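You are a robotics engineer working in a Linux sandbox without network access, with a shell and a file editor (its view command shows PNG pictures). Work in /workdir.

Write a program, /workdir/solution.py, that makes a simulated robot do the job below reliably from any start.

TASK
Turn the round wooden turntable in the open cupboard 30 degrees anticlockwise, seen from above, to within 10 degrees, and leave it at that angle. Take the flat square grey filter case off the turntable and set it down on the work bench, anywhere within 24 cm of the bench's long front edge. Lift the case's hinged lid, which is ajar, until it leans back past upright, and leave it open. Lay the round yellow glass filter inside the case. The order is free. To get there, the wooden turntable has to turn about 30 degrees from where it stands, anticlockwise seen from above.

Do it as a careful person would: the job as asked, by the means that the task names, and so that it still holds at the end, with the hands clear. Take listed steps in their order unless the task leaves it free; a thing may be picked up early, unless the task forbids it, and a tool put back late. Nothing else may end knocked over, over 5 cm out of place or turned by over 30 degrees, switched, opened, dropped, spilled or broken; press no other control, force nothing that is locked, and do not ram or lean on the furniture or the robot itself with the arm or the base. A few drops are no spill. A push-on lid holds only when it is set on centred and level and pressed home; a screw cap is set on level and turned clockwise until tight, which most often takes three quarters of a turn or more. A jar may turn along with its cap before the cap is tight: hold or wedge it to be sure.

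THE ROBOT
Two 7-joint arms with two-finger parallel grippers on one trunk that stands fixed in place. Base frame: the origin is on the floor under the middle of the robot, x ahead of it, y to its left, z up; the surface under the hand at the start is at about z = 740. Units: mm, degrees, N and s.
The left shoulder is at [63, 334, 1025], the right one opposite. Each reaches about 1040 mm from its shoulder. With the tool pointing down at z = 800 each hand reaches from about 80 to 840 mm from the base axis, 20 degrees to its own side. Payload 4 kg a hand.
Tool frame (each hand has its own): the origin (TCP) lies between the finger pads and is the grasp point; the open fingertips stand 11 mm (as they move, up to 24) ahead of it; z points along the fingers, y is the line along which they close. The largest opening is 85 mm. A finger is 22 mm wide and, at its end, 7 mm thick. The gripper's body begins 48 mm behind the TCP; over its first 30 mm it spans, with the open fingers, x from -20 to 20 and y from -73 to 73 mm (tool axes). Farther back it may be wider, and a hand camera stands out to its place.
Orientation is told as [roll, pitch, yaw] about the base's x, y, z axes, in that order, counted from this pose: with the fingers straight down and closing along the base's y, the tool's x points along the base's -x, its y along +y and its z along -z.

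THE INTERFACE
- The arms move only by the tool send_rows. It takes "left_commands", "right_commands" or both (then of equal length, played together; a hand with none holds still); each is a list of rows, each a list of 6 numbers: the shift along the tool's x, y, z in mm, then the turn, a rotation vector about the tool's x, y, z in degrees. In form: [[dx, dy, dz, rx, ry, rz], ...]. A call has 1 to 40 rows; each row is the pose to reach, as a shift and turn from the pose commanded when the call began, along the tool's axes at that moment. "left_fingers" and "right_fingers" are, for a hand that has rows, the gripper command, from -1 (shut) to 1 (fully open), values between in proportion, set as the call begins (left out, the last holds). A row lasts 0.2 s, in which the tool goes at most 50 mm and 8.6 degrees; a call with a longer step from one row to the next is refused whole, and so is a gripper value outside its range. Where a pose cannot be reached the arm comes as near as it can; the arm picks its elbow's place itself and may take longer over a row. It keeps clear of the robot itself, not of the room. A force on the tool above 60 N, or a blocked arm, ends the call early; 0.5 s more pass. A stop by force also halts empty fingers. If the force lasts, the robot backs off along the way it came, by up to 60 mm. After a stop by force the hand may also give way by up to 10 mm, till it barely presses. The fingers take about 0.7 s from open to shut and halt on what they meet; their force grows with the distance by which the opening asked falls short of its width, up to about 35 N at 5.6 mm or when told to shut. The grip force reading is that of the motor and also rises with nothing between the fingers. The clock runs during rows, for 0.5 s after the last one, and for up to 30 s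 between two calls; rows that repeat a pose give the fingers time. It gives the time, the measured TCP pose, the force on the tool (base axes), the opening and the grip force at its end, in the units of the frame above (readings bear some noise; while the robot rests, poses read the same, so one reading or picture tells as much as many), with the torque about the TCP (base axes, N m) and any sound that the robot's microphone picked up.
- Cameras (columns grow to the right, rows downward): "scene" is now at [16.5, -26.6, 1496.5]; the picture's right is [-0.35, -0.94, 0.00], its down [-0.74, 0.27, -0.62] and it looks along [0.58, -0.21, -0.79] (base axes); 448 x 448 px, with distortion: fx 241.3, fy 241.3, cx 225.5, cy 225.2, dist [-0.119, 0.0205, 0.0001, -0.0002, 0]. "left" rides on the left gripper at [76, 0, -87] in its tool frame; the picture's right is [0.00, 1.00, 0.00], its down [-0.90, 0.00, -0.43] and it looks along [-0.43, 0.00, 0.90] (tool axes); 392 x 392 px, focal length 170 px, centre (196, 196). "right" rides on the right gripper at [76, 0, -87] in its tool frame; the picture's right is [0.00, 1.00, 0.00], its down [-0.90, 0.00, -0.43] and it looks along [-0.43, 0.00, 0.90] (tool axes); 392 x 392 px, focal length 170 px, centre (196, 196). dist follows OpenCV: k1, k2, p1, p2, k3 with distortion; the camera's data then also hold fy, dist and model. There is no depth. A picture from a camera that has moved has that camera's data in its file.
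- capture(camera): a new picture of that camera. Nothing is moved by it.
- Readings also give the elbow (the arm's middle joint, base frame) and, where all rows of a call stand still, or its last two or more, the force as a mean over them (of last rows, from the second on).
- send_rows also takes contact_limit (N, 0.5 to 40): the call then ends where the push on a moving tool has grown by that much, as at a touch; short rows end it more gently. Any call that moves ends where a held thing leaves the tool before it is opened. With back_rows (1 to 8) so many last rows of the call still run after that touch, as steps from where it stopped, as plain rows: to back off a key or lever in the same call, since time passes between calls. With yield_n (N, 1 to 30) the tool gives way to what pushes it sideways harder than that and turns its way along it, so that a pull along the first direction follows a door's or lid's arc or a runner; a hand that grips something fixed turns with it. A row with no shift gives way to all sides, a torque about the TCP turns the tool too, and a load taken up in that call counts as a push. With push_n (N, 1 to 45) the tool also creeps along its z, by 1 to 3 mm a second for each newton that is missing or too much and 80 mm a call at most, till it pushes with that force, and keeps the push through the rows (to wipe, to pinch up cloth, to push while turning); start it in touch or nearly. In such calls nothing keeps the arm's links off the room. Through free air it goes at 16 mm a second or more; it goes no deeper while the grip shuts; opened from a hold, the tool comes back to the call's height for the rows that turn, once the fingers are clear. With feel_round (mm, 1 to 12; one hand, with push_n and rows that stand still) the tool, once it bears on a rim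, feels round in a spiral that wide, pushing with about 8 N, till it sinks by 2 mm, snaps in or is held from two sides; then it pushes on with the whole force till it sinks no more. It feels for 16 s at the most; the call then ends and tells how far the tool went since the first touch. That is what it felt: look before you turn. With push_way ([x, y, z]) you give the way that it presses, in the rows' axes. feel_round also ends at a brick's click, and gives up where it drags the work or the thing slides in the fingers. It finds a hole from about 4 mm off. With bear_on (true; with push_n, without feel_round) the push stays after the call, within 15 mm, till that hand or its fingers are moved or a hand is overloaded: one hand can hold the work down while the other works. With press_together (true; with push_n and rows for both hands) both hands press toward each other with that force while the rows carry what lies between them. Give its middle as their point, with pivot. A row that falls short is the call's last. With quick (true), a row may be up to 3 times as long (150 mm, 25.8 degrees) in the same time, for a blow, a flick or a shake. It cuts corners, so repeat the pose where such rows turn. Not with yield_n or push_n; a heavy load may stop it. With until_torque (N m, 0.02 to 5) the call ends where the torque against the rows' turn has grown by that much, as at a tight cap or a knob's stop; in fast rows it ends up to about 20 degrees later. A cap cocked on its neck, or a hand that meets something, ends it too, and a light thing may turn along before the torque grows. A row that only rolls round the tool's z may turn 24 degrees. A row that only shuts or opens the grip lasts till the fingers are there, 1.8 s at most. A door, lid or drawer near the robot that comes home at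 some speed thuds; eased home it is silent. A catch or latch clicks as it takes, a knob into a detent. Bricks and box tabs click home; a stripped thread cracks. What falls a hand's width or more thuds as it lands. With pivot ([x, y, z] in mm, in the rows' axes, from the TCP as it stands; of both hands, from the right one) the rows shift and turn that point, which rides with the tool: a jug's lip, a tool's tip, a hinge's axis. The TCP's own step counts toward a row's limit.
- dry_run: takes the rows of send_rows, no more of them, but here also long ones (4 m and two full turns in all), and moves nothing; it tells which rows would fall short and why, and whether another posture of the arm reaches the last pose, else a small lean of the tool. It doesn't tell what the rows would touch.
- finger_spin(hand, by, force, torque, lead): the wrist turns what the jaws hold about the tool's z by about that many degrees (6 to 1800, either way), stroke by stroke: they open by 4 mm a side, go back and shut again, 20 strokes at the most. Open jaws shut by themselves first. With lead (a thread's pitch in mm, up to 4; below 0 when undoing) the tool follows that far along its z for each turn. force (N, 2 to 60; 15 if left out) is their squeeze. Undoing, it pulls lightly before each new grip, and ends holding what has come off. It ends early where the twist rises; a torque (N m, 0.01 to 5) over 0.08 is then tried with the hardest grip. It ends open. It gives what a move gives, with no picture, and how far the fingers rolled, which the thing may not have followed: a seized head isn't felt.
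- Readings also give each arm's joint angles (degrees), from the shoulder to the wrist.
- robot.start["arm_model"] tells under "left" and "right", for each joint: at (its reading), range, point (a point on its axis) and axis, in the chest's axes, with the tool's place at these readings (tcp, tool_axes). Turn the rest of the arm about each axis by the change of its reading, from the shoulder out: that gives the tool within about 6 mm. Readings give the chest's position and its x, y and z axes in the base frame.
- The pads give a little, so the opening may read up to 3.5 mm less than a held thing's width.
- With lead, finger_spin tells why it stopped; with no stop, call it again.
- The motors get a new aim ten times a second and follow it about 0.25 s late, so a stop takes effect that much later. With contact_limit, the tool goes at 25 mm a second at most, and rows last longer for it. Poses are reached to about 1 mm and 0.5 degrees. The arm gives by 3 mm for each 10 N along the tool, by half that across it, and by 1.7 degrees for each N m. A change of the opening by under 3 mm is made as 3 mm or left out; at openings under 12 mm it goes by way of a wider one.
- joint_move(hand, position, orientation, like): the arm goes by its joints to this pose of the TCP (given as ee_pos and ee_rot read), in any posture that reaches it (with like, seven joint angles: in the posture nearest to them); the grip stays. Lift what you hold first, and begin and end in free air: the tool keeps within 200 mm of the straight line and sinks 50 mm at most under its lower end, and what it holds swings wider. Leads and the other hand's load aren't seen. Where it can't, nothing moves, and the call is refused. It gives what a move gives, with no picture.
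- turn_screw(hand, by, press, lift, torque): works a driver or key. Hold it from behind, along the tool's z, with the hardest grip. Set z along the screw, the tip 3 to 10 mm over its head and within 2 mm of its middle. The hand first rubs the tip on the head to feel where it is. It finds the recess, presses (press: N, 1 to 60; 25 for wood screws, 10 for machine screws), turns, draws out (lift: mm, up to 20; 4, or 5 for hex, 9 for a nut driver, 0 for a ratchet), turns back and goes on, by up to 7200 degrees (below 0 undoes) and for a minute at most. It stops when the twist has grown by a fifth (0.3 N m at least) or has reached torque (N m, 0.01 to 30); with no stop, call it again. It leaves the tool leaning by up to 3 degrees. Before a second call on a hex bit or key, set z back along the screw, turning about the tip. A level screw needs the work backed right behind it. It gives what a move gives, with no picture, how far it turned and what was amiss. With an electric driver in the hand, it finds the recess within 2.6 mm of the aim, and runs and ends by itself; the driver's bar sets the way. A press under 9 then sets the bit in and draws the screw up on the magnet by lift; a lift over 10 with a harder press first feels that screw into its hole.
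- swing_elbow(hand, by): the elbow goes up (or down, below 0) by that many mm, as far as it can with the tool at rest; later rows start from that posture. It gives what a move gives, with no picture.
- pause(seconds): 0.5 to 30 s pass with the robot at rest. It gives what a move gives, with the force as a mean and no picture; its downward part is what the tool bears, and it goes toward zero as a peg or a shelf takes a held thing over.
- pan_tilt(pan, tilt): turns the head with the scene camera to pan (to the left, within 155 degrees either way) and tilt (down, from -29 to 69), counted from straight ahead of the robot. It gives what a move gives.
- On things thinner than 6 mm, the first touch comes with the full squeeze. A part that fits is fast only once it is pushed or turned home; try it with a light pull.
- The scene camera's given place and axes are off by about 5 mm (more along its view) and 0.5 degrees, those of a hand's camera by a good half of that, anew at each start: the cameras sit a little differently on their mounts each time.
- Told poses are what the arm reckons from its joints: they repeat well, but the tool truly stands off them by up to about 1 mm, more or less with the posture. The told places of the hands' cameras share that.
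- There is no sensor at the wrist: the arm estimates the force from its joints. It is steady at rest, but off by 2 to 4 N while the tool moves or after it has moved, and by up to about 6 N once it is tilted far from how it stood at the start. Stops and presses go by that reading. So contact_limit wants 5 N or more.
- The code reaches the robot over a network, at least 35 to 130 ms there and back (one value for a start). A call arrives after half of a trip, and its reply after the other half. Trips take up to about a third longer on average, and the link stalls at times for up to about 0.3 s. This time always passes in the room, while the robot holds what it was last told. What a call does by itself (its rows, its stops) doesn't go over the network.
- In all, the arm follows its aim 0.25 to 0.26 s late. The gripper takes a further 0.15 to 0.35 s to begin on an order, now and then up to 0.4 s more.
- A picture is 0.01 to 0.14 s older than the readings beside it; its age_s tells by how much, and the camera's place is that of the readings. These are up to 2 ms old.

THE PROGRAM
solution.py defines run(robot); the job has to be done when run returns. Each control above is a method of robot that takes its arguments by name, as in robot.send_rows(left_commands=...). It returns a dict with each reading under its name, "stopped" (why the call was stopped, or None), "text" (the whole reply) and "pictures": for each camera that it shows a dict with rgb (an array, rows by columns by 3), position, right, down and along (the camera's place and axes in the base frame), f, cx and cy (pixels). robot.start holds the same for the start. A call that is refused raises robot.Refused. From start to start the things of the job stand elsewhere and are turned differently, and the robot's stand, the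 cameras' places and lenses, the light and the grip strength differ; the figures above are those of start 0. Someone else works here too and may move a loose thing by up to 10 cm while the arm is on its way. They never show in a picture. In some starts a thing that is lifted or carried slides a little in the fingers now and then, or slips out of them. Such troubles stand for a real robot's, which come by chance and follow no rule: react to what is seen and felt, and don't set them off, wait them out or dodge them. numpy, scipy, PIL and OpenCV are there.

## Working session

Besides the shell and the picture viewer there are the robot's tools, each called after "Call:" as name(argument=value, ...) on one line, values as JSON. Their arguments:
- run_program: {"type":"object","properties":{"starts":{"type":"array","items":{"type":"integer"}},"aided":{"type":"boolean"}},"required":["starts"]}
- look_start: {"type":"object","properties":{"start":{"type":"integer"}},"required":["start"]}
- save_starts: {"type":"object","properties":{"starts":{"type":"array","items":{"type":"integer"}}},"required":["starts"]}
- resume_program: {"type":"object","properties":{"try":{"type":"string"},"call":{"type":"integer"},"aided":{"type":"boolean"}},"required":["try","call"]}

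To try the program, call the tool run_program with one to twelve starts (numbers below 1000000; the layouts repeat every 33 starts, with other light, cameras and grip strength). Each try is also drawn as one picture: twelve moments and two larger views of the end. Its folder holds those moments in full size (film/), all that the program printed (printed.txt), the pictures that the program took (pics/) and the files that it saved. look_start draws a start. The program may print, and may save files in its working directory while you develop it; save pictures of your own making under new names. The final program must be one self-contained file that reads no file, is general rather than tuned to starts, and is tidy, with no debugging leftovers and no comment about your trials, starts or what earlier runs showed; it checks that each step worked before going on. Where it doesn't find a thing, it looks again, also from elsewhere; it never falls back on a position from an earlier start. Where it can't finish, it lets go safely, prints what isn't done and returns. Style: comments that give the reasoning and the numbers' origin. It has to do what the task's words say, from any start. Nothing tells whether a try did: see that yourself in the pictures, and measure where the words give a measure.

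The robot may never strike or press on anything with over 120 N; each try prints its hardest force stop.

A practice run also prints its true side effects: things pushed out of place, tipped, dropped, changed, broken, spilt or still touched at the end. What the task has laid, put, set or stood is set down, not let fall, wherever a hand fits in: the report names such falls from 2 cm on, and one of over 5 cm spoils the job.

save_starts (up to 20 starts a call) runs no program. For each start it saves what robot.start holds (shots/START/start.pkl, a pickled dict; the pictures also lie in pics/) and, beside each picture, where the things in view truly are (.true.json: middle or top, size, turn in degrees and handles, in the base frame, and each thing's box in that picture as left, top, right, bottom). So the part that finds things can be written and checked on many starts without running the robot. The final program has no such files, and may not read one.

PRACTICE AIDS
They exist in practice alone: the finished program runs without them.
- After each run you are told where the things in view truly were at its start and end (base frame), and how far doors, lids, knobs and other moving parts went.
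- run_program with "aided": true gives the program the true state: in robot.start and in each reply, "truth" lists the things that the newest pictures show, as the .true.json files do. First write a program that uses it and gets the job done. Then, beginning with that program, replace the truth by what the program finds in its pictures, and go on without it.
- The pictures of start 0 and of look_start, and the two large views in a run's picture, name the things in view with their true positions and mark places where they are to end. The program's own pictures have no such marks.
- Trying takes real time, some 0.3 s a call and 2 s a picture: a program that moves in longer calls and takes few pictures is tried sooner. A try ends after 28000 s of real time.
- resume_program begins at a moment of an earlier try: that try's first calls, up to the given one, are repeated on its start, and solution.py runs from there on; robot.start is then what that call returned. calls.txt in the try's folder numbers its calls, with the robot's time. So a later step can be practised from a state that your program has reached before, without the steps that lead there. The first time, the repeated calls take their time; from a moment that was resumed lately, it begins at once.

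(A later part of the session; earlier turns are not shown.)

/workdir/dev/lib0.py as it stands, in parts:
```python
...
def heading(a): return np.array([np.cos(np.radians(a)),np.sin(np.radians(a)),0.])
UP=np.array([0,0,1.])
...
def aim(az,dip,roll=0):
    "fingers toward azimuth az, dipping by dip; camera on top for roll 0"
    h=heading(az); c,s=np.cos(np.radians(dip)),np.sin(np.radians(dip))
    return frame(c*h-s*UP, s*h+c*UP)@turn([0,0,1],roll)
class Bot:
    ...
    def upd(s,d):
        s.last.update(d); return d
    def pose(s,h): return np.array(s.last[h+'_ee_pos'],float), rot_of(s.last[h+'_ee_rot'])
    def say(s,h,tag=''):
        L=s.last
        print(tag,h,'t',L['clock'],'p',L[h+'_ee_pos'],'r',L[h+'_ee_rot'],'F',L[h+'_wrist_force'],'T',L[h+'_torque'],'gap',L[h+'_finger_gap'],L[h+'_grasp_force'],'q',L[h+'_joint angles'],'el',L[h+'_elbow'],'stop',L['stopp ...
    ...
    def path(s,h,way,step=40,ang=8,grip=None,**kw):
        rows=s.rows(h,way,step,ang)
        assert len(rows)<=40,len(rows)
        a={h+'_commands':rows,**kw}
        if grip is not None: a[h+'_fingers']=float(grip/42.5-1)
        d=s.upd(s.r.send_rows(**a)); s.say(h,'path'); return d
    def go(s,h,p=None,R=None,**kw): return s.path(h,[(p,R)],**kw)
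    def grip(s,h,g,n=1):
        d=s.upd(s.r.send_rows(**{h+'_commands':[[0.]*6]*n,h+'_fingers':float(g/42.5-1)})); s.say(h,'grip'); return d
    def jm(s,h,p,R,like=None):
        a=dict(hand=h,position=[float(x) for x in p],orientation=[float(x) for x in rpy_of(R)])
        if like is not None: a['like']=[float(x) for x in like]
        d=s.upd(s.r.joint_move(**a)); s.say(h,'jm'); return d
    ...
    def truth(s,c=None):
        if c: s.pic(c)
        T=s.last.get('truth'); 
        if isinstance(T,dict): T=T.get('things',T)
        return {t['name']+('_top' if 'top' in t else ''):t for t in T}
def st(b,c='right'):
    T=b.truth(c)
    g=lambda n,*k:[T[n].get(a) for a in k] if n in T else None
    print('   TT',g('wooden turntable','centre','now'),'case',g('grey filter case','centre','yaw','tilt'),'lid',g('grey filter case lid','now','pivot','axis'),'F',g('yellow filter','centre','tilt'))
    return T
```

View /workdir/v/a.png

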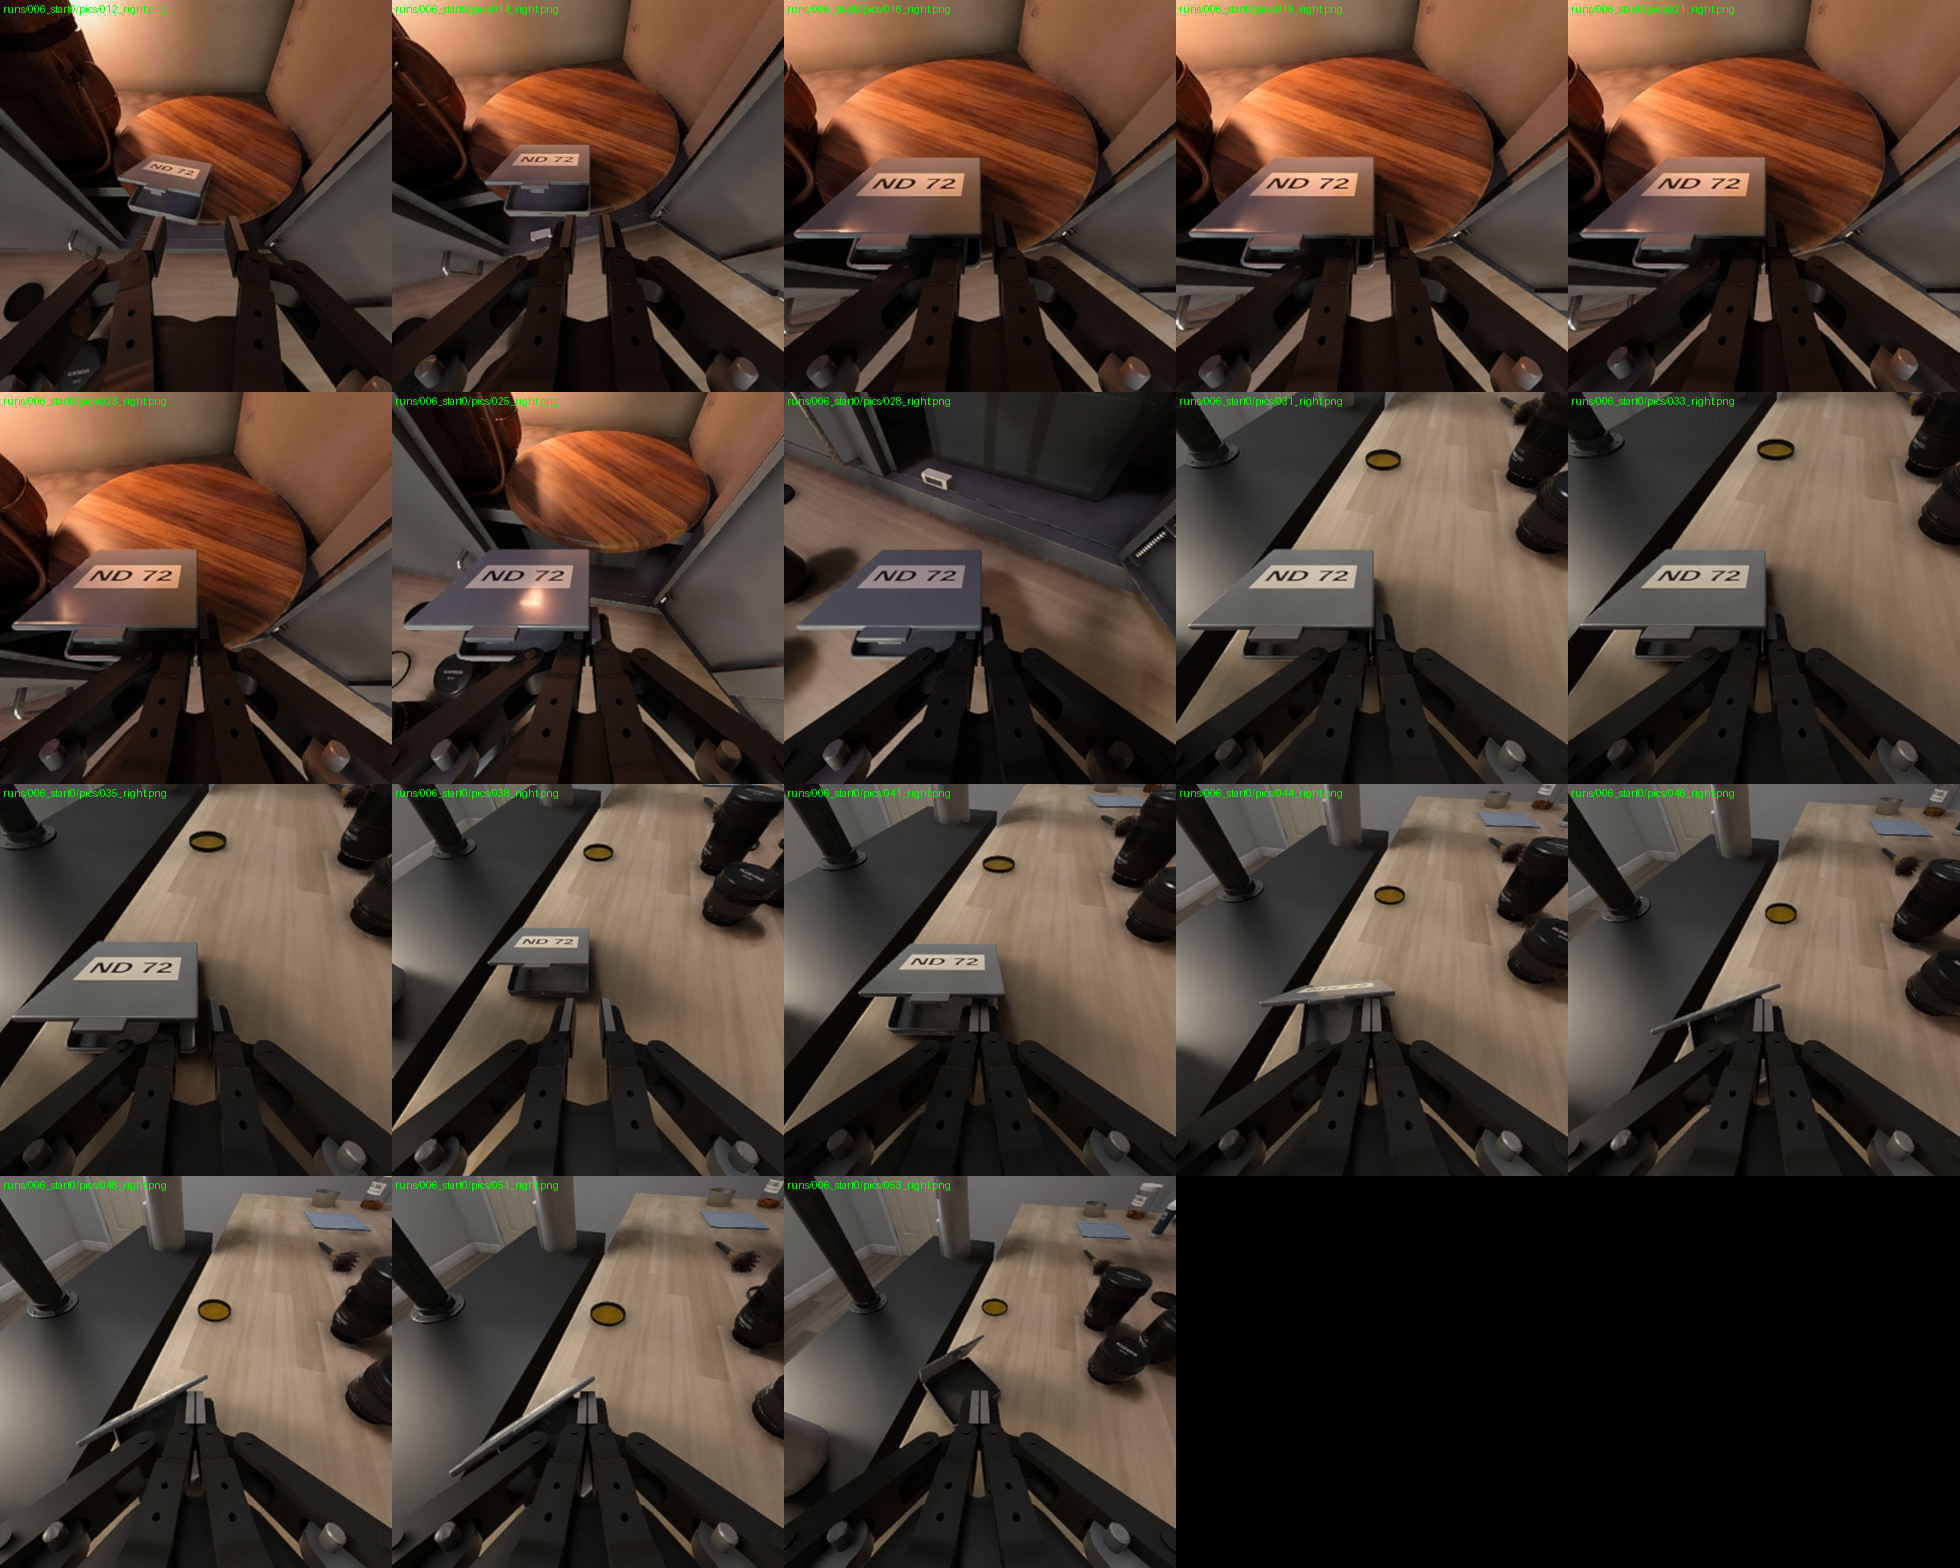

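```bash
cd /workdir; cat > dev/e5.py <<'E'
def case_of(T):
    c=np.array(T['grey filter case_top']['top'])-3*UP; return c,T['grey filter case']['yaw']-90
def run(robot):
    b=Bot(robot); T=b.truth()
    C=np.array(T['wooden turntable']['centre']); E0=np.array(T['bench front strip_top']['top']); F=np.array(T['yellow filter']['centre'])
    b.go('left',[300,380,1200])
    b.jm('right',C+heading(175)*230,aim(-15,0,-90),like=[20,60,-20,110,-45,-90,110])
    b.go('right',C+heading(175)*163,grip=45,step=20)
    b.grip('right',0)
    b.path('right',[(C+heading(175+a)*163,aim(-15+a,0,-90)) for a in range(2,31,2)]); st(b)
    b.grip('right',45)
    p,R=b.pose('right'); b.go('right',p-R[:,2]*80)
    b.jm('right',C+[-230,20,100],aim(0,30),like=[15,35,-15,100,-70,-30,60]); T=st(b)
    for k in range(2):
        c,fr=case_of(T); dip=35
        az=min([fr+180,fr+90,fr-90],key=lambda a:abs((a+180)%360-180)); front=az==fr+180; az=(az+180)%360-180
        lat=heading(az-90) if front else heading(fr)
        Ed=c+lat*45.5-heading(az)*44+UP*14
        def at(dip,cl,depth):
            R=aim(az,dip); return Ed+R[:,0]*(11+cl)+R[:,2]*(depth-24),R
        d0=35 if front else 20
        b.go('right',*at(d0,5,-50),grip=18 if front else 14); T=st(b)
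    b.go('right',*at(d0,4.5,23),step=10)
    if not front: st(b); b.go('right',*at(35,4.5,23),ang=3); st(b)
    b.grip('right',0)
    p,R=at(35,4.5,23); rel=R.T@(c-p)
    b.go('right',p+UP*20,R,step=5); st(b)
    def W(c,az): R=aim(az,35); return c-R@rel,R
    b.go('right',*W(C+[-240,0,30],10),step=20,ang=4)
    b.go('right',*W(C+[-240,-20,-180],20),step=20,ang=4); st(b)
    b.upd(robot.swing_elbow(hand='right',by=150)); b.say('right','elbow')
    b.path('right',[W(C+[-370,-30,-190],55),W(E0+[70,-210,40],85),W(E0+[15,-180,12],95)],step=20,ang=4); st(b)
    b.go('right',*W(E0+[15,-180,-4],95),contact_limit=5,step=3)
    b.grip('right',18)
    if not front:
        p,R=b.pose('right'); Q=aim(95,20); piv=p-15.5*R[:,0]+R[:,2]; b.go('right',piv+15.5*Q[:,0]-Q[:,2],Q,ang=3)
    p,R=b.pose('right'); b.go('right',p-R[:,2]*80,step=15); T=st(b)
    if not front: return
    c,fr=case_of(T); H=c-heading(fr)*48+UP*15+heading(fr+90)*30; a0=T['grey filter case lid']['now']
    def lid(a,r): 
        R=aim(fr+180,a,-90); return H-R[:,2]*r,R
    b.go('right',*lid(a0,160),grip=24); st(b)
    b.go('right',*lid(a0,95),step=10)
    b.grip('right',0); st(b)
    for a0,a1 in ((24,60),(60,90),(90,105),(105,120)):
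        b.path('right',[lid(a,95) for a in range(a0+3,a1+1,3)]); st(b)
    b.grip('right',24); b.go('right',*lid(120,160),step=15); st(b)
E
cat dev/lib0.py dev/e5.py > solution.py
cat >> solution.py <<'E'
_run=run
def run(robot):
    import io,contextlib,traceback
    f=open('log.txt','w')
    with contextlib.redirect_stdout(f):
        try: _run(robot)
        except Exception: traceback.print_exc(file=f)
    f.close()
E
```

```text
(no output)
```

Call:
run_program(starts=[1,2,23], aided=true)

```text
start 1: the program ran to its end; ended at 73 s after 44 calls; force stops 0; side effects: none; picture: runs/007_start1/film.png
truly, at the start (base frame, mm): wooden turntable middle [960.0, -240.0, 973.0], turned to -0.0 degrees (shut 0.0, open 360.0); grey filter case middle [884.0, -134.0, 990.0], turned -135.0 degrees; bench front strip top [365.0, -50.0, 740.0], turned -90.0 degrees; grey filter case lid middle [888.0, -138.0, 1020.0], turned to 24.6 degrees (shut 0.0, open 125.0); yellow filter middle [300.0, 59.0, 743.0], turned -58.0 degrees; grey filter case top [885.0, -135.0, 986.0], turned -135.0 degrees; wide-angle lens front cap middle [532.0, 18.0, 841.0], turned -70.0 degrees
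truly, at the end (base frame, mm): wooden turntable middle [960.0, -240.0, 973.0], turned to 30.8 degrees (shut 0.0, open 360.0); grey filter case middle [381.0, -231.0, 747.0], turned 5.0 degrees; bench front strip top [365.0, -50.0, 740.0], turned -90.0 degrees; grey filter case lid middle [374.0, -157.0, 797.0], turned to 120.3 degrees (shut 0.0, open 125.0); yellow filter middle [300.0, 59.0, 743.0], turned -58.0 degrees; grey filter case top [381.0, -230.0, 743.0], turned 5.0 degrees; ultra-wide lens front cap middle [530.0, -120.0, 799.0], turned -115.0 degrees; ultra-wide lens focus ring middle [530.0, -120.0, 787.0], turned to 0.0 degrees (shut 0.0, open 120.0); ultra-wide lens middle [530.0, -120.0, 771.0], turned -115.0 degrees; wide-angle lens front cap middle [532.0, 18.0, 841.0], turned -70.0 degrees; wide-angle lens focus ring middle [532.0, 18.0, 804.0], turned to 0.0 degrees (shut 0.0, open 120.0); wide-angle lens middle [532.0, 18.0, 792.0], turned -70.0 degrees; rear lens cap middle [532.0, 18.0, 747.0], turned -70.0 degrees; reportage lens front cap middle [622.0, -50.0, 829.0], turned -82.0 degrees; reportage lens focus ring middle [622.0, -50.0, 799.0], turned to 0.0 degrees (shut 0.0, open 120.0); reportage lens middle [622.0, -50.0, 786.0], turned -82.0 degrees
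truly, parts that move: wooden turntable turns from 0 (shut) to 360 (open) degrees: -0 at the start, -0 to 30.8 on the way, 30.8 at the end; grey filter case lid turns from 0 (shut) to 125 (open) degrees: 24.6 at the start, 24.2 to 120.3 on the way, 120.3 at the end; reportage lens focus ring turns from 0 (shut) to 120 (open) degrees: 0 at the start, 0 to 0 on the way, 0 at the end; right cupboard door turns from 0 (shut) to 128 (open) degrees: 128 at the start, 128 to 128 on the way, 128 at the end; ultra-wide lens focus ring turns from 0 (shut) to 120 (open) degrees: 0 at the start, 0 to 0 on the way, 0 at the end; telephoto lens aperture ring turns from 0 (shut) to 51 (open) degrees: 0 at the start, 0 to 0 on the way, 0 at the end; portrait lens focus ring turns from 0 (shut) to 120 (open) degrees: 0 at the start, 0 to 0 on the way, 0 at the end; macro lens aperture ring turns from 0 (shut) to 60 (open) degrees: 0 at the start, 0 to 0 on the way, 0 at the end

start 2: the program ran to its end; ended at 71 s after 44 calls; force stops 0; side effects: none; picture: runs/007_start2/film.png
truly, at the start (base frame, mm): wooden turntable middle [910.0, -140.0, 973.0], turned to -0.0 degrees (shut 0.0, open 360.0); grey filter case middle [834.0, -35.0, 990.0], turned -135.0 degrees; bench front strip top [315.0, 50.0, 740.0], turned -90.0 degrees; grey filter case lid middle [838.0, -38.0, 1020.0], turned to 24.6 degrees (shut 0.0, open 125.0); yellow filter middle [234.0, 153.0, 743.0], turned 10.0 degrees; grey filter case top [835.0, -35.0, 986.0], turned -135.0 degrees; wide-angle lens front cap middle [482.0, 118.0, 841.0], turned -70.0 degrees; cupboard wing latch middle [540.0, -495.0, 1172.0], turned to 90.0 degrees (shut 0.0, open 90.0); wide-angle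 lens focus ring middle [482.0, 118.0, 804.0], turned to 0.0 degrees (shut 0.0, open 120.0); wide-angle lens middle [482.0, 118.0, 792.0], turned -70.0 degrees; ultra-wide lens front cap middle [480.0, -20.0, 799.0], turned -115.0 degrees
truly, at the end (base frame, mm): wooden turntable middle [910.0, -140.0, 973.0], turned to 30.6 degrees (shut 0.0, open 360.0); grey filter case middle [331.0, -134.0, 747.0], turned 5.0 degrees; bench front strip top [315.0, 50.0, 740.0], turned -90.0 degrees; grey filter case lid middle [324.0, -60.0, 797.0], turned to 120.2 degrees (shut 0.0, open 125.0); yellow filter middle [234.0, 153.0, 743.0], turned 10.0 degrees; grey filter case top [330.0, -133.0, 743.0], turned 5.0 degrees; ultra-wide lens front cap middle [480.0, -20.0, 799.0], turned -115.0 degrees; ultra-wide lens focus ring middle [480.0, -20.0, 787.0], turned to 0.0 degrees (shut 0.0, open 120.0); ultra-wide lens middle [480.0, -20.0, 771.0], turned -115.0 degrees; wide-angle lens front cap middle [482.0, 118.0, 841.0], turned -70.0 degrees; wide-angle lens focus ring middle [482.0, 118.0, 804.0], turned to 0.0 degrees (shut 0.0, open 120.0); wide-angle lens middle [482.0, 118.0, 792.0], turned -70.0 degrees; rear lens cap middle [482.0, 118.0, 747.0], turned -70.0 degrees; reportage lens front cap middle [572.0, 50.0, 829.0], turned -82.0 degrees; reportage lens focus ring middle [572.0, 50.0, 799.0], turned to 0.0 degrees (shut 0.0, open 120.0); reportage lens middle [572.0, 50.0, 786.0], turned -82.0 degrees
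truly, parts that move: wooden turntable turns from 0 (shut) to 360 (open) degrees: -0 at the start, -0 to 30.6 on the way, 30.6 at the end; grey filter case lid turns from 0 (shut) to 125 (open) degrees: 24.6 at the start, 24 to 120.2 on the way, 120.2 at the end; cupboard wing latch turns from 0 (shut) to 90 (open) degrees: 90 at the start, 90 to 90 on the way, 90 at the end; wide-angle lens focus ring turns from 0 (shut) to 120 (open) degrees: 0 at the start, 0 to 0 on the way, 0 at the end; reportage lens focus ring turns from 0 (shut) to 120 (open) degrees: 0 at the start, 0 to 0 on the way, 0 at the end; right cupboard door turns from 0 (shut) to 128 (open) degrees: 128 at the start, 128 to 128 on the way, 128 at the end; ultra-wide lens focus ring turns from 0 (shut) to 120 (open) degrees: 0 at the start, 0 to 0 on the way, 0 at the end; telephoto lens aperture ring turns from 0 (shut) to 51 (open) degrees: 0 at the start, 0 to 0 on the way, 0 at the end

start 23: the program ran to its end; ended at 58 s after 32 calls; force stops 0; side effects: none; picture: runs/007_start23/film.png
truly, at the start (base frame, mm): wooden turntable middle [910.0, -190.0, 973.0], turned to -0.0 degrees (shut 0.0, open 360.0); grey filter case middle [848.0, -123.0, 990.0], turned -4.0 degrees; bench front strip top [315.0, 0.0, 740.0], turned -90.0 degrees; grey filter case lid middle [848.0, -118.0, 1020.0], turned to 24.6 degrees (shut 0.0, open 125.0); yellow filter middle [221.0, 22.0, 743.0], turned 169.0 degrees; grey filter case top [848.0, -122.0, 986.0], turned -4.0 degrees; wide-angle lens front cap middle [482.0, 68.0, 841.0], turned -70.0 degrees; wide-angle lens focus ring middle [482.0, 68.0, 804.0], turned to 0.0 degrees (shut 0.0, open 120.0); wide-angle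 lens middle [482.0, 68.0, 792.0], turned -70.0 degrees; reportage lens front cap middle [572.0, 0.0, 829.0], turned -82.0 degrees
truly, at the end (base frame, mm): wooden turntable middle [910.0, -190.0, 973.0], turned to 29.5 degrees (shut 0.0, open 360.0); grey filter case middle [330.0, -177.0, 747.0], turned 95.0 degrees; bench front strip top [315.0, 0.0, 740.0], turned -90.0 degrees; grey filter case lid middle [325.0, -177.0, 778.0], turned to 26.2 degrees (shut 0.0, open 125.0); yellow filter middle [221.0, 22.0, 743.0], turned 169.0 degrees; grey filter case top [330.0, -177.0, 743.0], turned 95.0 degrees; ultra-wide lens front cap middle [480.0, -70.0, 799.0], turned -115.0 degrees; ultra-wide lens focus ring middle [480.0, -70.0, 787.0], turned to 0.0 degrees (shut 0.0, open 120.0); ultra-wide lens middle [480.0, -70.0, 771.0], turned -115.0 degrees; ultra-wide lens aperture ring middle [480.0, -70.0, 760.0], turned to 0.0 degrees (shut 0.0, open 51.0); rear lens cap middle [480.0, -70.0, 747.0], turned -115.0 degrees; camera battery middle [506.0, -590.0, 750.0], turned -70.0 degrees; reportage lens focus ring middle [572.0, 0.0, 799.0], turned to 0.0 degrees (shut 0.0, open 120.0); reportage lens middle [572.0, 0.0, 786.0], turned -82.0 degrees; reportage lens front cap middle [572.0, 0.0, 829.0], turned -82.0 degrees; rear lens cap middle [572.0, 0.0, 747.0], turned -82.0 degrees
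truly, parts that move: wooden turntable turns from 0 (shut) to 360 (open) degrees: -0 at the start, -0 to 29.5 on the way, 29.5 at the end; grey filter case lid turns from 0 (shut) to 125 (open) degrees: 24.6 at the start, 24.6 to 26.3 on the way, 26.2 at the end; wide-angle lens focus ring turns from 0 (shut) to 120 (open) degrees: 0 at the start, 0 to 0 on the way, 0 at the end; reportage lens focus ring turns from 0 (shut) to 120 (open) degrees: 0 at the start, 0 to 0 on the way, 0 at the end; right cupboard door turns from 0 (shut) to 128 (open) degrees: 128 at the start, 128 to 128 on the way, 128 at the end; ultra-wide lens focus ring turns from 0 (shut) to 120 (open) degrees: 0 at the start, 0 to 0 on the way, 0 at the end; telephoto lens aperture ring turns from 0 (shut) to 51 (open) degrees: 0 at the start, 0 to 0 on the way, 0 at the end; portrait lens focus ring turns from 0 (shut) to 120 (open) degrees: 0 at the start, 0 to 0 on the way, 0 at the end
```

```bash
cd /workdir; for D in $(ls -d runs/*|tail -3); do echo $D; ls $D | tr '\n' ' '; F=$(find $D -name log.txt); sed -E 's/ r \[[^]]*\]//; s/ T \[[^]]*\]//; s/ stop None//; s/ F \[\[.*//' $F | tail -n +6; done
```

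```text
runs/007_start1
calls.txt film film.png log.txt pics printed.txt solution.py    TT [[961.0, -239.0, 973.0], 29.5] case [[843.0, -184.0, 992.0], -106.0, 1] lid [24.6, [890.0, -197.0, 1000.0], [0.27, 0.96, -0.01]]
grip right t 22.3 p [812.3, -308.4, 973.5] F [0.4, -0.7, -0.2] gap 44.8 0.0 q [-10.8, 55.2, -5.1, 103.9, 24.4, -69.3, 85.2] el [398.1, -400.0, 1265.1] 
path right t 23.2 p [735.0, -328.8, 974.0] F [1.8, -1.1, 0.0] gap 44.8 0.1 q [-14.4, 52.2, -3.5, 118.4, 27.4, -80.3, 88.0] el [380.3, -417.9, 1283.0] 
jm right t 29.0 p [729.8, -219.3, 1073.0] F [0.8, -1.2, -0.2] gap 44.8 0.1 q [4.3, 23.7, -14.9, 102.9, -72.3, -19.3, 67.5] el [228.0, -323.0, 1410.9] 
   TT [[960.0, -240.0, 973.0], 30.8] case [[841.0, -187.0, 990.0], -104.0, 0] lid [24.5, [889.0, -199.0, 998.0], [0.25, 0.97, 0.0]]
path right t 30.4 p [738.8, -208.1, 1052.3] F [0.2, -1.7, -0.7] gap 17.8 0.2 q [12.0, 29.9, -16.4, 92.4, -99.1, -38.0, 83.0] el [265.0, -292.1, 1389.9] 
   TT [[960.0, -240.0, 973.0], 30.8] case [[841.0, -187.0, 990.0], -104.0, 0] lid [24.5, [889.0, -199.0, 998.0], [0.25, 0.97, 0.0]]
path right t 31.2 p [738.7, -209.3, 1052.6] F [-0.1, -1.2, -0.7] gap 17.8 0.0 q [11.9, 29.9, -16.4, 92.5, -99.0, -37.8, 83.0] el [265.1, -292.9, 1391.0] 
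   TT [[960.0, -240.0, 973.0], 30.8] case [[841.0, -187.0, 990.0], -104.0, 0] lid [24.5, [889.0, -199.0, 998.0], [0.25, 0.97, 0.0]]
path right t 33.4 p [796.2, -221.8, 1010.5] F [-0.7, -0.3, 0.1] gap 17.8 0.2 q [10.5, 38.4, -14.2, 85.4, -95.5, -34.4, 82.2] el [317.2, -288.1, 1356.0] 
grip right t 34.8 p [796.0, -221.8, 1010.1] F [-0.9, -0.5, 0.1] gap 2.8 27.1 q [10.5, 38.4, -14.2, 85.4, -95.4, -34.4, 82.1] el [317.1, -287.9, 1355.2] 
path right t 36.4 p [795.4, -222.5, 1030.2] F [-0.3, 0.3, -2.1] gap 2.8 27.4 q [9.5, 37.0, -15.7, 84.2, -98.9, -35.0, 86.5] el [308.9, -293.9, 1362.0] 
   TT [[960.0, -240.0, 973.0], 30.8] case [[842.0, -188.0, 1010.0], -104.0, 0] lid [24.5, [889.0, -200.0, 1018.0], [0.24, 0.97, 0.0]]
path right t 38.6 p [692.4, -291.2, 1030.1] F [0.6, -0.5, -0.8] gap 2.8 27.5 q [-29.9, 26.3, -39.7, 110.5, -44.3, -9.6, 59.3] el [214.9, -427.0, 1403.9] 
path right t 41.5 p [701.8, -316.0, 820.5] F [1.2, -0.5, 0.3] gap 2.8 28.1 q [-43.4, 65.0, -51.8, 112.6, -9.5, -28.2, 63.3] el [330.0, -596.1, 1206.9] 
   TT [[960.0, -240.0, 973.0], 30.8] case [[721.0, -261.0, 799.0], -70.0, 3] lid [24.5, [767.0, -244.0, 804.0], [-0.34, 0.94, -0.01]]
elbow right t 44.8 p [701.7, -315.9, 820.5] F [0.0, 0.2, -0.6] gap 2.8 27.4 q [-19.4, 50.5, -13.0, 113.5, 32.9, -35.4, -0.6] el [363.1, -443.0, 1294.0] 
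path right t 49.5 p [427.9, -262.4, 780.0] F [2.1, -0.4, 1.8] gap 2.8 27.4 q [-36.7, 57.6, -16.5, 108.4, 139.2, -54.2, -25.0] el [340.8, -546.1, 1252.0] 
   TT [[960.0, -240.0, 973.0], 30.8] case [[379.0, -230.0, 758.0], 5.0, 3] lid [24.5, [375.0, -181.0, 764.0], [-1.0, -0.09, -0.01]]
path right t 51.6 p [428.6, -261.7, 767.1] F [1.6, -0.3, 2.9] gap 2.8 27.7 q [-36.5, 59.8, -16.2, 107.6, 138.8, -53.8, -23.9] el [348.2, -551.1, 1238.1] stop stopped in row 6 (right hand): the force on the tool changed by as much as was asked; the commanded pose now lies on the row's line, as far along as the tool got 
grip right t 52.8 p [428.6, -261.7, 767.1] F [1.7, -0.3, 2.9] gap 17.8 0.0 q [-36.5, 59.8, -16.2, 107.6, 138.8, -53.8, -23.9] el [348.2, -551.1, 1238.1] 
path right t 54.7 p [434.4, -327.6, 812.8] F [1.3, 0.7, 0.7] gap 17.8 0.1 q [-40.1, 54.3, -11.9, 101.6, 144.0, -66.3, -27.8] el [316.9, -554.0, 1270.9] 
   TT [[960.0, -240.0, 973.0], 30.8] case [[380.0, -229.0, 747.0], 5.0, 0] lid [24.5, [376.0, -180.0, 755.0], [-1.0, -0.09, 0.0]]
path right t 57.8 p [418.4, -322.4, 820.7] F [2.1, -0.1, 1.1] gap 24.1 0.0 q [-56.0, 65.0, -32.2, 99.8, 156.9, -65.4, 52.6] el [267.1, -647.9, 1206.1] 
   TT [[960.0, -240.0, 973.0], 30.8] case [[380.0, -229.0, 747.0], 5.0, 0] lid [24.5, [376.0, -180.0, 755.0], [-1.0, -0.09, 0.0]]
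path right t 59.8 p [413.2, -263.7, 794.9] F [1.3, -0.6, 0.9] gap 24.1 0.1 q [-52.1, 68.1, -34.0, 105.9, 154.5, -54.5, 54.0] el [294.1, -640.9, 1185.0] 
grip right t 61.2 p [413.1, -263.9, 795.1] F [1.3, -0.5, 1.5] gap 3.8 28.6 q [-52.1, 68.1, -34.0, 105.9, 154.5, -54.5, 54.0] el [294.1, -640.9, 1185.0] 
   TT [[960.0, -240.0, 973.0], 30.8] case [[380.0, -229.0, 747.0], 5.0, 0] lid [24.2, [376.0, -180.0, 755.0], [-1.0, -0.09, 0.0]]
path right t 64.3 p [409.3, -224.9, 837.5] F [0.2, -0.2, 1.6] gap 3.8 28.6 q [-27.8, 35.1, -27.3, 120.0, 154.4, -35.9, 30.8] el [268.9, -446.9, 1370.9] 
   TT [[960.0, -240.0, 973.0], 30.8] case [[379.0, -229.0, 747.0], 5.0, 0] lid [59.2, [375.0, -180.0, 755.0], [-1.0, -0.08, 0.0]]
path right t 66.9 p [406.6, -177.5, 850.3] F [-0.6, -2.1, 4.7] gap 3.8 28.8 q [30.5, 25.5, 8.8, 115.7, 174.5, -39.3, -13.2] el [220.0, -241.9, 1403.9] 
   TT [[960.0, -240.0, 973.0], 30.8] case [[381.0, -231.0, 747.0], 5.0, 0] lid [90.2, [376.0, -182.0, 755.0], [-1.0, -0.09, 0.0]]
path right t 68.6 p [402.5, -152.7, 847.0] F [-0.1, -0.4, 3.8] gap 3.8 29.4 q [60.0, 34.0, 32.6, 109.0, 174.9, -48.4, -22.4] el [184.1, -127.3, 1371.8] 
   TT [[960.0, -240.0, 973.0], 30.8] case [[379.0, -231.0, 747.0], 5.0, 0] lid [105.5, [375.0, -182.0, 755.0], [-1.0, -0.09, 0.0]]
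path right t 70.2 p [402.2, -130.4, 837.2] F [0.6, -2.0, 3.4] gap 3.8 29.5 q [72.9, 46.6, 42.0, 99.2, 175.3, -59.7, -28.7] el [157.2, -37.0, 1311.0] 
   TT [[960.0, -240.0, 973.0], 30.8] case [[381.0, -231.0, 747.0], 5.0, 0] lid [120.1, [376.0, -182.0, 755.0], [-1.0, -0.09, 0.0]]
grip right t 71.5 p [402.1, -130.0, 837.0] F [0.9, -1.3, 1.1] gap 24.1 0.0 q [73.0, 46.8, 42.0, 99.0, 175.4, -59.9, -28.9] el [157.0, -36.0, 1309.9] 
path right t 73.0 p [398.9, -98.7, 892.8] F [0.2, -0.4, 0.5] gap 24.1 0.2 q [83.8, 50.3, 61.3, 92.2, 164.1, -72.9, -17.3] el [103.9, -5.0, 1288.9] 
   TT [[960.0, -240.0, 973.0], 30.8] case [[381.0, -231.0, 747.0], 5.0, 0] lid [120.3, [376.0, -182.0, 755.0], [-1.0, -0.09, 0.0]]
runs/007_start2
calls.txt film film.png log.txt pics printed.txt solution.py    TT [[910.0, -140.0, 973.0], 29.7] case [[792.0, -86.0, 990.0], -105.0, 0] lid [24.6, [839.0, -99.0, 998.0], [0.26, 0.96, 0.0]]
grip right t 21.1 p [762.2, -209.0, 973.9] F [-1.4, 0.8, 0.7] gap 44.7 0.1 q [-0.5, 53.3, -8.7, 114.1, 10.5, -76.1, 94.5] el [396.8, -339.0, 1277.1] 
path right t 22.4 p [684.4, -230.3, 973.8] F [-2.0, 0.1, -0.1] gap 44.7 0.0 q [-3.0, 51.8, -8.4, 128.9, 12.7, -88.8, 96.5] el [389.0, -352.9, 1286.2] 
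jm right t 27.9 p [680.1, -120.2, 1072.9] F [-1.2, -0.4, -0.7] gap 44.7 0.0 q [18.7, 23.1, -16.3, 104.4, -81.7, -32.7, 68.2] el [217.3, -283.0, 1412.0] 
   TT [[910.0, -140.0, 973.0], 30.6] case [[791.0, -88.0, 990.0], -104.0, 0] lid [24.6, [838.0, -100.0, 998.0], [0.25, 0.97, 0.0]]
path right t 29.1 p [687.5, -108.4, 1052.5] F [-1.7, 0.9, -0.5] gap 18.0 0.1 q [25.2, 30.6, -17.2, 91.2, -102.2, -49.3, 77.9] el [255.0, -245.1, 1387.9] 
   TT [[910.0, -140.0, 973.0], 30.6] case [[791.0, -88.0, 990.0], -104.0, 0] lid [24.6, [838.0, -100.0, 998.0], [0.25, 0.97, 0.0]]
path right t 30.0 p [688.9, -109.9, 1052.6] F [-2.5, 1.4, -0.4] gap 18.0 0.1 q [25.0, 30.6, -17.1, 91.3, -102.0, -49.1, 77.8] el [255.0, -245.1, 1387.9] 
   TT [[910.0, -140.0, 973.0], 30.6] case [[791.0, -88.0, 990.0], -104.0, 0] lid [24.6, [838.0, -100.0, 998.0], [0.25, 0.97, 0.0]]
path right t 32.4 p [746.7, -123.1, 1010.1] F [-2.7, 0.5, 0.7] gap 18.0 0.2 q [22.3, 38.2, -14.7, 86.0, -97.7, -44.2, 77.3] el [300.9, -237.1, 1357.1] 
grip right t 33.6 p [746.6, -123.2, 1010.2] F [-2.6, 0.5, 0.8] gap 3.2 24.4 q [22.3, 38.1, -14.7, 86.0, -97.7, -44.2, 77.2] el [300.9, -237.1, 1357.1] 
path right t 35.2 p [746.1, -123.2, 1030.6] F [-0.7, 1.1, -1.2] gap 2.9 25.2 q [21.7, 36.8, -15.9, 84.3, -100.9, -45.5, 81.1] el [295.1, -242.1, 1363.2] 
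   TT [[910.0, -140.0, 973.0], 30.6] case [[791.0, -87.0, 1011.0], -104.0, 0] lid [24.6, [838.0, -99.0, 1018.0], [0.25, 0.97, 0.0]]
path right t 37.3 p [641.6, -190.9, 1030.1] F [-0.9, -0.4, 0.0] gap 2.9 24.8 q [-6.8, 19.5, -28.8, 117.3, -52.9, -17.7, 53.2] el [196.0, -352.0, 1423.0] 
path right t 40.1 p [652.4, -215.2, 819.3] F [-2.0, 0.7, 0.8] gap 2.9 24.3 q [-23.4, 57.1, -39.7, 123.1, -6.7, -44.1, 41.6] el [379.0, -475.1, 1256.9] 
   TT [[910.0, -140.0, 973.0], 30.6] case [[669.0, -160.0, 799.0], -70.0, 0] lid [24.5, [715.0, -144.0, 807.0], [-0.34, 0.94, 0.0]]
elbow right t 42.3 p [652.3, -215.0, 819.6] F [-2.4, 0.5, -1.2] gap 2.9 25.2 q [-4.4, 48.6, -12.0, 123.8, 11.4, -44.7, 8.7] el [372.9, -360.2, 1304.2] 
path right t 47.2 p [378.2, -161.9, 778.7] F [-0.3, 2.5, 0.5] gap 2.9 25.2 q [-28.0, 56.8, -18.9, 123.4, 119.8, -41.4, -10.6] el [367.0, -500.0, 1257.1] 
   TT [[910.0, -140.0, 973.0], 30.6] case [[330.0, -131.0, 759.0], 5.0, 0] lid [24.5, [325.0, -83.0, 767.0], [-1.0, -0.09, -0.01]]
path right t 49.3 p [379.2, -162.3, 766.9] F [-0.1, 2.4, 0.5] gap 2.9 24.6 q [-28.0, 58.8, -18.8, 122.8, 119.2, -40.6, -9.2] el [373.8, -503.1, 1245.1] stop stopped in row 6 (right hand): the force on the tool changed by as much as was asked; the commanded pose now lies on the row's line, as far along as the tool got 
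grip right t 50.5 p [379.2, -162.3, 766.9] F [-0.2, 2.6, 0.3] gap 18.0 0.1 q [-28.0, 58.8, -18.8, 122.8, 119.2, -40.6, -9.2] el [373.8, -503.1, 1245.1] 
path right t 52.3 p [384.6, -227.7, 812.8] F [1.0, 0.4, 0.2] gap 18.0 0.1 q [-32.3, 50.4, -12.2, 119.6, 130.5, -53.5, -17.3] el [330.0, -507.1, 1293.9] 
   TT [[910.0, -140.0, 973.0], 30.6] case [[331.0, -131.0, 747.0], 5.0, 0] lid [24.5, [326.0, -83.0, 755.0], [-1.0, -0.09, 0.0]]
path right t 55.4 p [369.4, -225.6, 821.1] F [-0.6, 1.5, -0.3] gap 24.1 0.1 q [-53.3, 64.0, -36.2, 118.0, 149.6, -46.6, 58.2] el [280.0, -636.1, 1212.0] 
   TT [[910.0, -140.0, 973.0], 30.6] case [[331.0, -131.0, 747.0], 5.0, 0] lid [24.5, [326.0, -83.0, 755.0], [-1.0, -0.09, 0.0]]
path right t 57.6 p [364.0, -166.3, 794.3] F [-0.6, 0.5, -0.5] gap 24.1 0.0 q [-47.8, 70.3, -39.0, 121.6, 144.4, -34.8, 62.0] el [320.1, -627.1, 1170.1] 
grip right t 59.0 p [363.6, -166.0, 794.6] F [-0.9, 0.4, 0.3] gap 4.1 26.1 q [-47.9, 70.4, -39.1, 121.7, 144.4, -34.9, 62.0] el [320.0, -628.0, 1170.1] 
   TT [[910.0, -140.0, 973.0], 30.6] case [[331.0, -132.0, 747.0], 5.0, 0] lid [24.0, [326.0, -83.0, 755.0], [-1.0, -0.09, 0.0]]
path right t 62.1 p [361.4, -128.6, 837.4] F [-1.8, -0.1, 1.6] gap 4.1 26.2 q [-13.3, 31.9, -28.8, 128.5, 140.7, -24.5, 29.6] el [272.9, -386.1, 1383.9] 
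   TT [[910.0, -140.0, 973.0], 30.6] case [[332.0, -133.0, 747.0], 5.0, 0] lid [59.4, [328.0, -84.0, 755.0], [-1.0, -0.08, 0.0]]
path right t 64.8 p [356.8, -80.2, 850.2] F [-1.4, 0.4, 3.9] gap 4.1 26.0 q [50.9, 26.8, 14.4, 113.9, 170.7, -40.8, -25.9] el [185.0, -185.0, 1400.0] 
   TT [[910.0, -140.0, 973.0], 30.6] case [[331.0, -133.0, 747.0], 5.0, 0] lid [90.5, [327.0, -85.0, 755.0], [-1.0, -0.09, 0.0]]
path right t 66.5 p [354.7, -55.8, 847.3] F [1.0, 1.1, -0.9] gap 4.1 25.6 q [70.8, 36.3, 30.1, 102.9, 172.7, -54.2, -34.7] el [148.9, -94.0, 1362.0] 
   TT [[910.0, -140.0, 973.0], 30.6] case [[332.0, -132.0, 747.0], 5.0, 0] lid [104.6, [328.0, -84.0, 755.0], [-1.0, -0.08, 0.0]]
path right t 68.2 p [351.7, -34.1, 836.7] F [1.2, -1.3, 0.6] gap 4.1 26.1 q [81.4, 50.7, 40.6, 88.8, 171.3, -70.5, -37.4] el [116.0, -7.1, 1287.9] 
   TT [[910.0, -140.0, 973.0], 30.6] case [[331.0, -134.0, 747.0], 5.0, 0] lid [120.1, [326.0, -85.0, 755.0], [-1.0, -0.09, 0.0]]
grip right t 69.5 p [351.3, -34.2, 835.7] F [1.3, -0.7, -0.1] gap 24.1 0.1 q [81.4, 50.7, 40.5, 88.9, 171.2, -70.3, -37.4] el [116.0, -7.1, 1287.9] 
path right t 71.2 p [350.4, -0.8, 894.4] F [-0.9, 0.8, -1.9] gap 24.1 0.0 q [88.6, 53.6, 56.9, 79.9, 162.1, -84.0, -28.9] el [75.9, 12.1, 1270.1] 
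   TT [[910.0, -140.0, 973.0], 30.6] case [[331.0, -134.0, 747.0], 5.0, 0] lid [120.2, [326.0, -85.0, 755.0], [-1.0, -0.09, 0.0]]
runs/007_start23
calls.txt film film.png log.txt pics printed.txt solution.py    TT [[910.0, -190.0, 973.0], 29.1] case [[823.0, -162.0, 990.0], 25.0, 0] lid [24.6, [803.0, -117.0, 998.0], [-0.91, -0.42, 0.0]]
grip right t 21.5 p [762.0, -258.5, 974.2] F [-0.4, 2.8, -1.0] gap 44.8 0.0 q [-3.7, 53.0, -3.1, 114.6, 17.4, -77.7, 89.0] el [395.2, -356.8, 1279.0] 
path right t 22.7 p [684.5, -280.2, 974.3] F [0.1, 2.9, -0.3] gap 44.8 0.0 q [-7.4, 51.5, -2.5, 128.8, 20.9, -89.8, 92.3] el [386.1, -377.8, 1287.1] 
jm right t 28.2 p [680.3, -170.3, 1073.4] F [-0.7, 0.5, 0.8] gap 44.8 0.1 q [3.9, 22.0, -27.2, 108.1, -75.2, -31.7, 66.8] el [214.8, -326.0, 1415.9] 
   TT [[910.0, -190.0, 973.0], 29.5] case [[823.0, -162.0, 990.0], 25.0, 0] lid [24.6, [802.0, -118.0, 998.0], [-0.9, -0.43, 0.0]]
path right t 30.9 p [744.0, -246.2, 1036.5] F [-1.6, 2.8, 0.2] gap 14.1 0.1 q [-45.0, 52.0, -66.7, 106.8, -14.0, -19.3, 61.0] el [285.0, -567.9, 1289.2] 
   TT [[910.0, -190.0, 973.0], 29.5] case [[823.0, -162.0, 990.0], 25.0, 0] lid [24.6, [802.0, -118.0, 998.0], [-0.9, -0.43, 0.0]]
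path right t 32.4 p [744.1, -248.9, 1037.5] F [-0.8, 2.6, 0.6] gap 14.1 0.1 q [-45.5, 52.2, -67.0, 106.9, -13.3, -19.6, 61.1] el [284.0, -571.0, 1287.0] 
   TT [[910.0, -190.0, 973.0], 29.5] case [[823.0, -162.0, 990.0], 25.0, 0] lid [24.6, [802.0, -118.0, 998.0], [-0.9, -0.43, 0.0]]
path right t 34.6 p [806.6, -219.3, 1011.2] F [-0.9, 0.5, -0.7] gap 14.1 0.1 q [-34.9, 56.9, -60.6, 96.2, -13.5, -19.0, 61.5] el [342.1, -536.9, 1258.7] 
   TT [[910.0, -190.0, 973.0], 29.5] case [[823.0, -162.0, 990.0], 25.0, 0] lid [24.6, [802.0, -118.0, 998.0], [-0.9, -0.43, 0.0]]
path right t 36.6 p [809.9, -217.0, 1011.0] F [-0.4, 2.5, 1.0] gap 14.1 0.1 q [-16.5, 41.1, -29.2, 84.8, -29.1, 7.7, 54.7] el [321.1, -414.0, 1343.9] 
   TT [[910.0, -190.0, 973.0], 29.5] case [[824.0, -160.0, 990.0], 25.0, 0] lid [26.3, [803.0, -116.0, 998.0], [-0.9, -0.43, 0.0]]
grip right t 37.8 p [809.7, -217.3, 1010.6] F [0.0, 2.1, 1.0] gap 2.7 25.8 q [-16.4, 41.2, -29.2, 84.8, -29.1, 7.6, 54.7] el [322.0, -413.9, 1344.1] 
path right t 39.2 p [809.5, -217.3, 1031.0] F [-0.8, 1.6, -2.6] gap 2.7 25.0 q [-15.1, 39.1, -26.7, 83.4, -29.1, 10.7, 52.8] el [312.0, -403.9, 1352.9] 
   TT [[910.0, -190.0, 973.0], 29.5] case [[824.0, -160.0, 1010.0], 25.0, 0] lid [26.2, [803.0, -115.0, 1018.0], [-0.91, -0.42, 0.0]]
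path right t 41.6 p [642.2, -241.9, 1030.1] F [0.3, 2.4, 0.0] gap 2.7 26.2 q [-19.2, 18.9, -33.3, 118.2, -40.6, -12.5, 47.2] el [183.9, -380.2, 1423.9] 
path right t 44.4 p [652.8, -264.3, 820.6] F [-1.3, -0.2, 0.1] gap 2.7 25.8 q [-33.1, 58.5, -42.3, 123.3, -1.1, -40.3, 43.9] el [355.1, -530.8, 1248.9] 
   TT [[910.0, -190.0, 973.0], 29.5] case [[672.0, -208.0, 801.0], 20.0, 0] lid [26.2, [655.0, -162.0, 809.0], [-0.94, -0.34, 0.0]]
elbow right t 46.7 p [652.7, -263.9, 820.6] F [-1.0, 1.7, 0.0] gap 2.7 25.8 q [-11.1, 48.3, -10.4, 124.0, 21.2, -44.6, 5.2] el [366.8, -396.1, 1304.9] 
path right t 51.5 p [378.7, -211.7, 778.8] F [-2.9, 1.0, 0.6] gap 2.7 25.5 q [-31.5, 55.8, -13.4, 120.8, 126.7, -48.0, -12.0] el [352.9, -516.1, 1261.9] 
   TT [[910.0, -190.0, 973.0], 29.5] case [[330.0, -177.0, 759.0], 95.0, 0] lid [26.2, [281.0, -182.0, 767.0], [0.09, -1.0, 0.0]]
path right t 53.5 p [379.0, -210.7, 766.6] F [-1.8, 0.4, 0.9] gap 2.7 25.6 q [-31.4, 57.9, -13.4, 120.2, 126.2, -47.1, -10.6] el [360.0, -520.0, 1249.8] stop stopped in row 6 (right hand): the force on the tool changed by as much as was asked; the commanded pose now lies on the row's line, as far along as the tool got 
grip right t 54.7 p [378.4, -212.0, 766.7] F [-1.6, 1.1, 0.9] gap 17.9 0.1 q [-31.5, 57.8, -13.3, 120.2, 126.3, -47.2, -10.5] el [360.0, -520.0, 1249.8] 
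path right t 56.2 p [378.4, -214.9, 768.1] F [-3.4, 1.9, 0.8] gap 17.9 0.1 q [-37.2, 68.6, -13.7, 112.8, 130.6, -59.5, -7.9] el [368.0, -570.9, 1179.9] 
path right t 58.1 p [385.4, -290.0, 795.7] F [-2.8, 1.9, 0.3] gap 17.9 0.2 q [-41.6, 64.2, -8.7, 106.3, 137.9, -71.2, -12.9] el [340.1, -584.8, 1209.2] 
   TT [[910.0, -190.0, 973.0], 29.5] case [[330.0, -177.0, 747.0], 95.0, 0] lid [26.2, [282.0, -181.0, 755.0], [0.09, -1.0, 0.0]]
```

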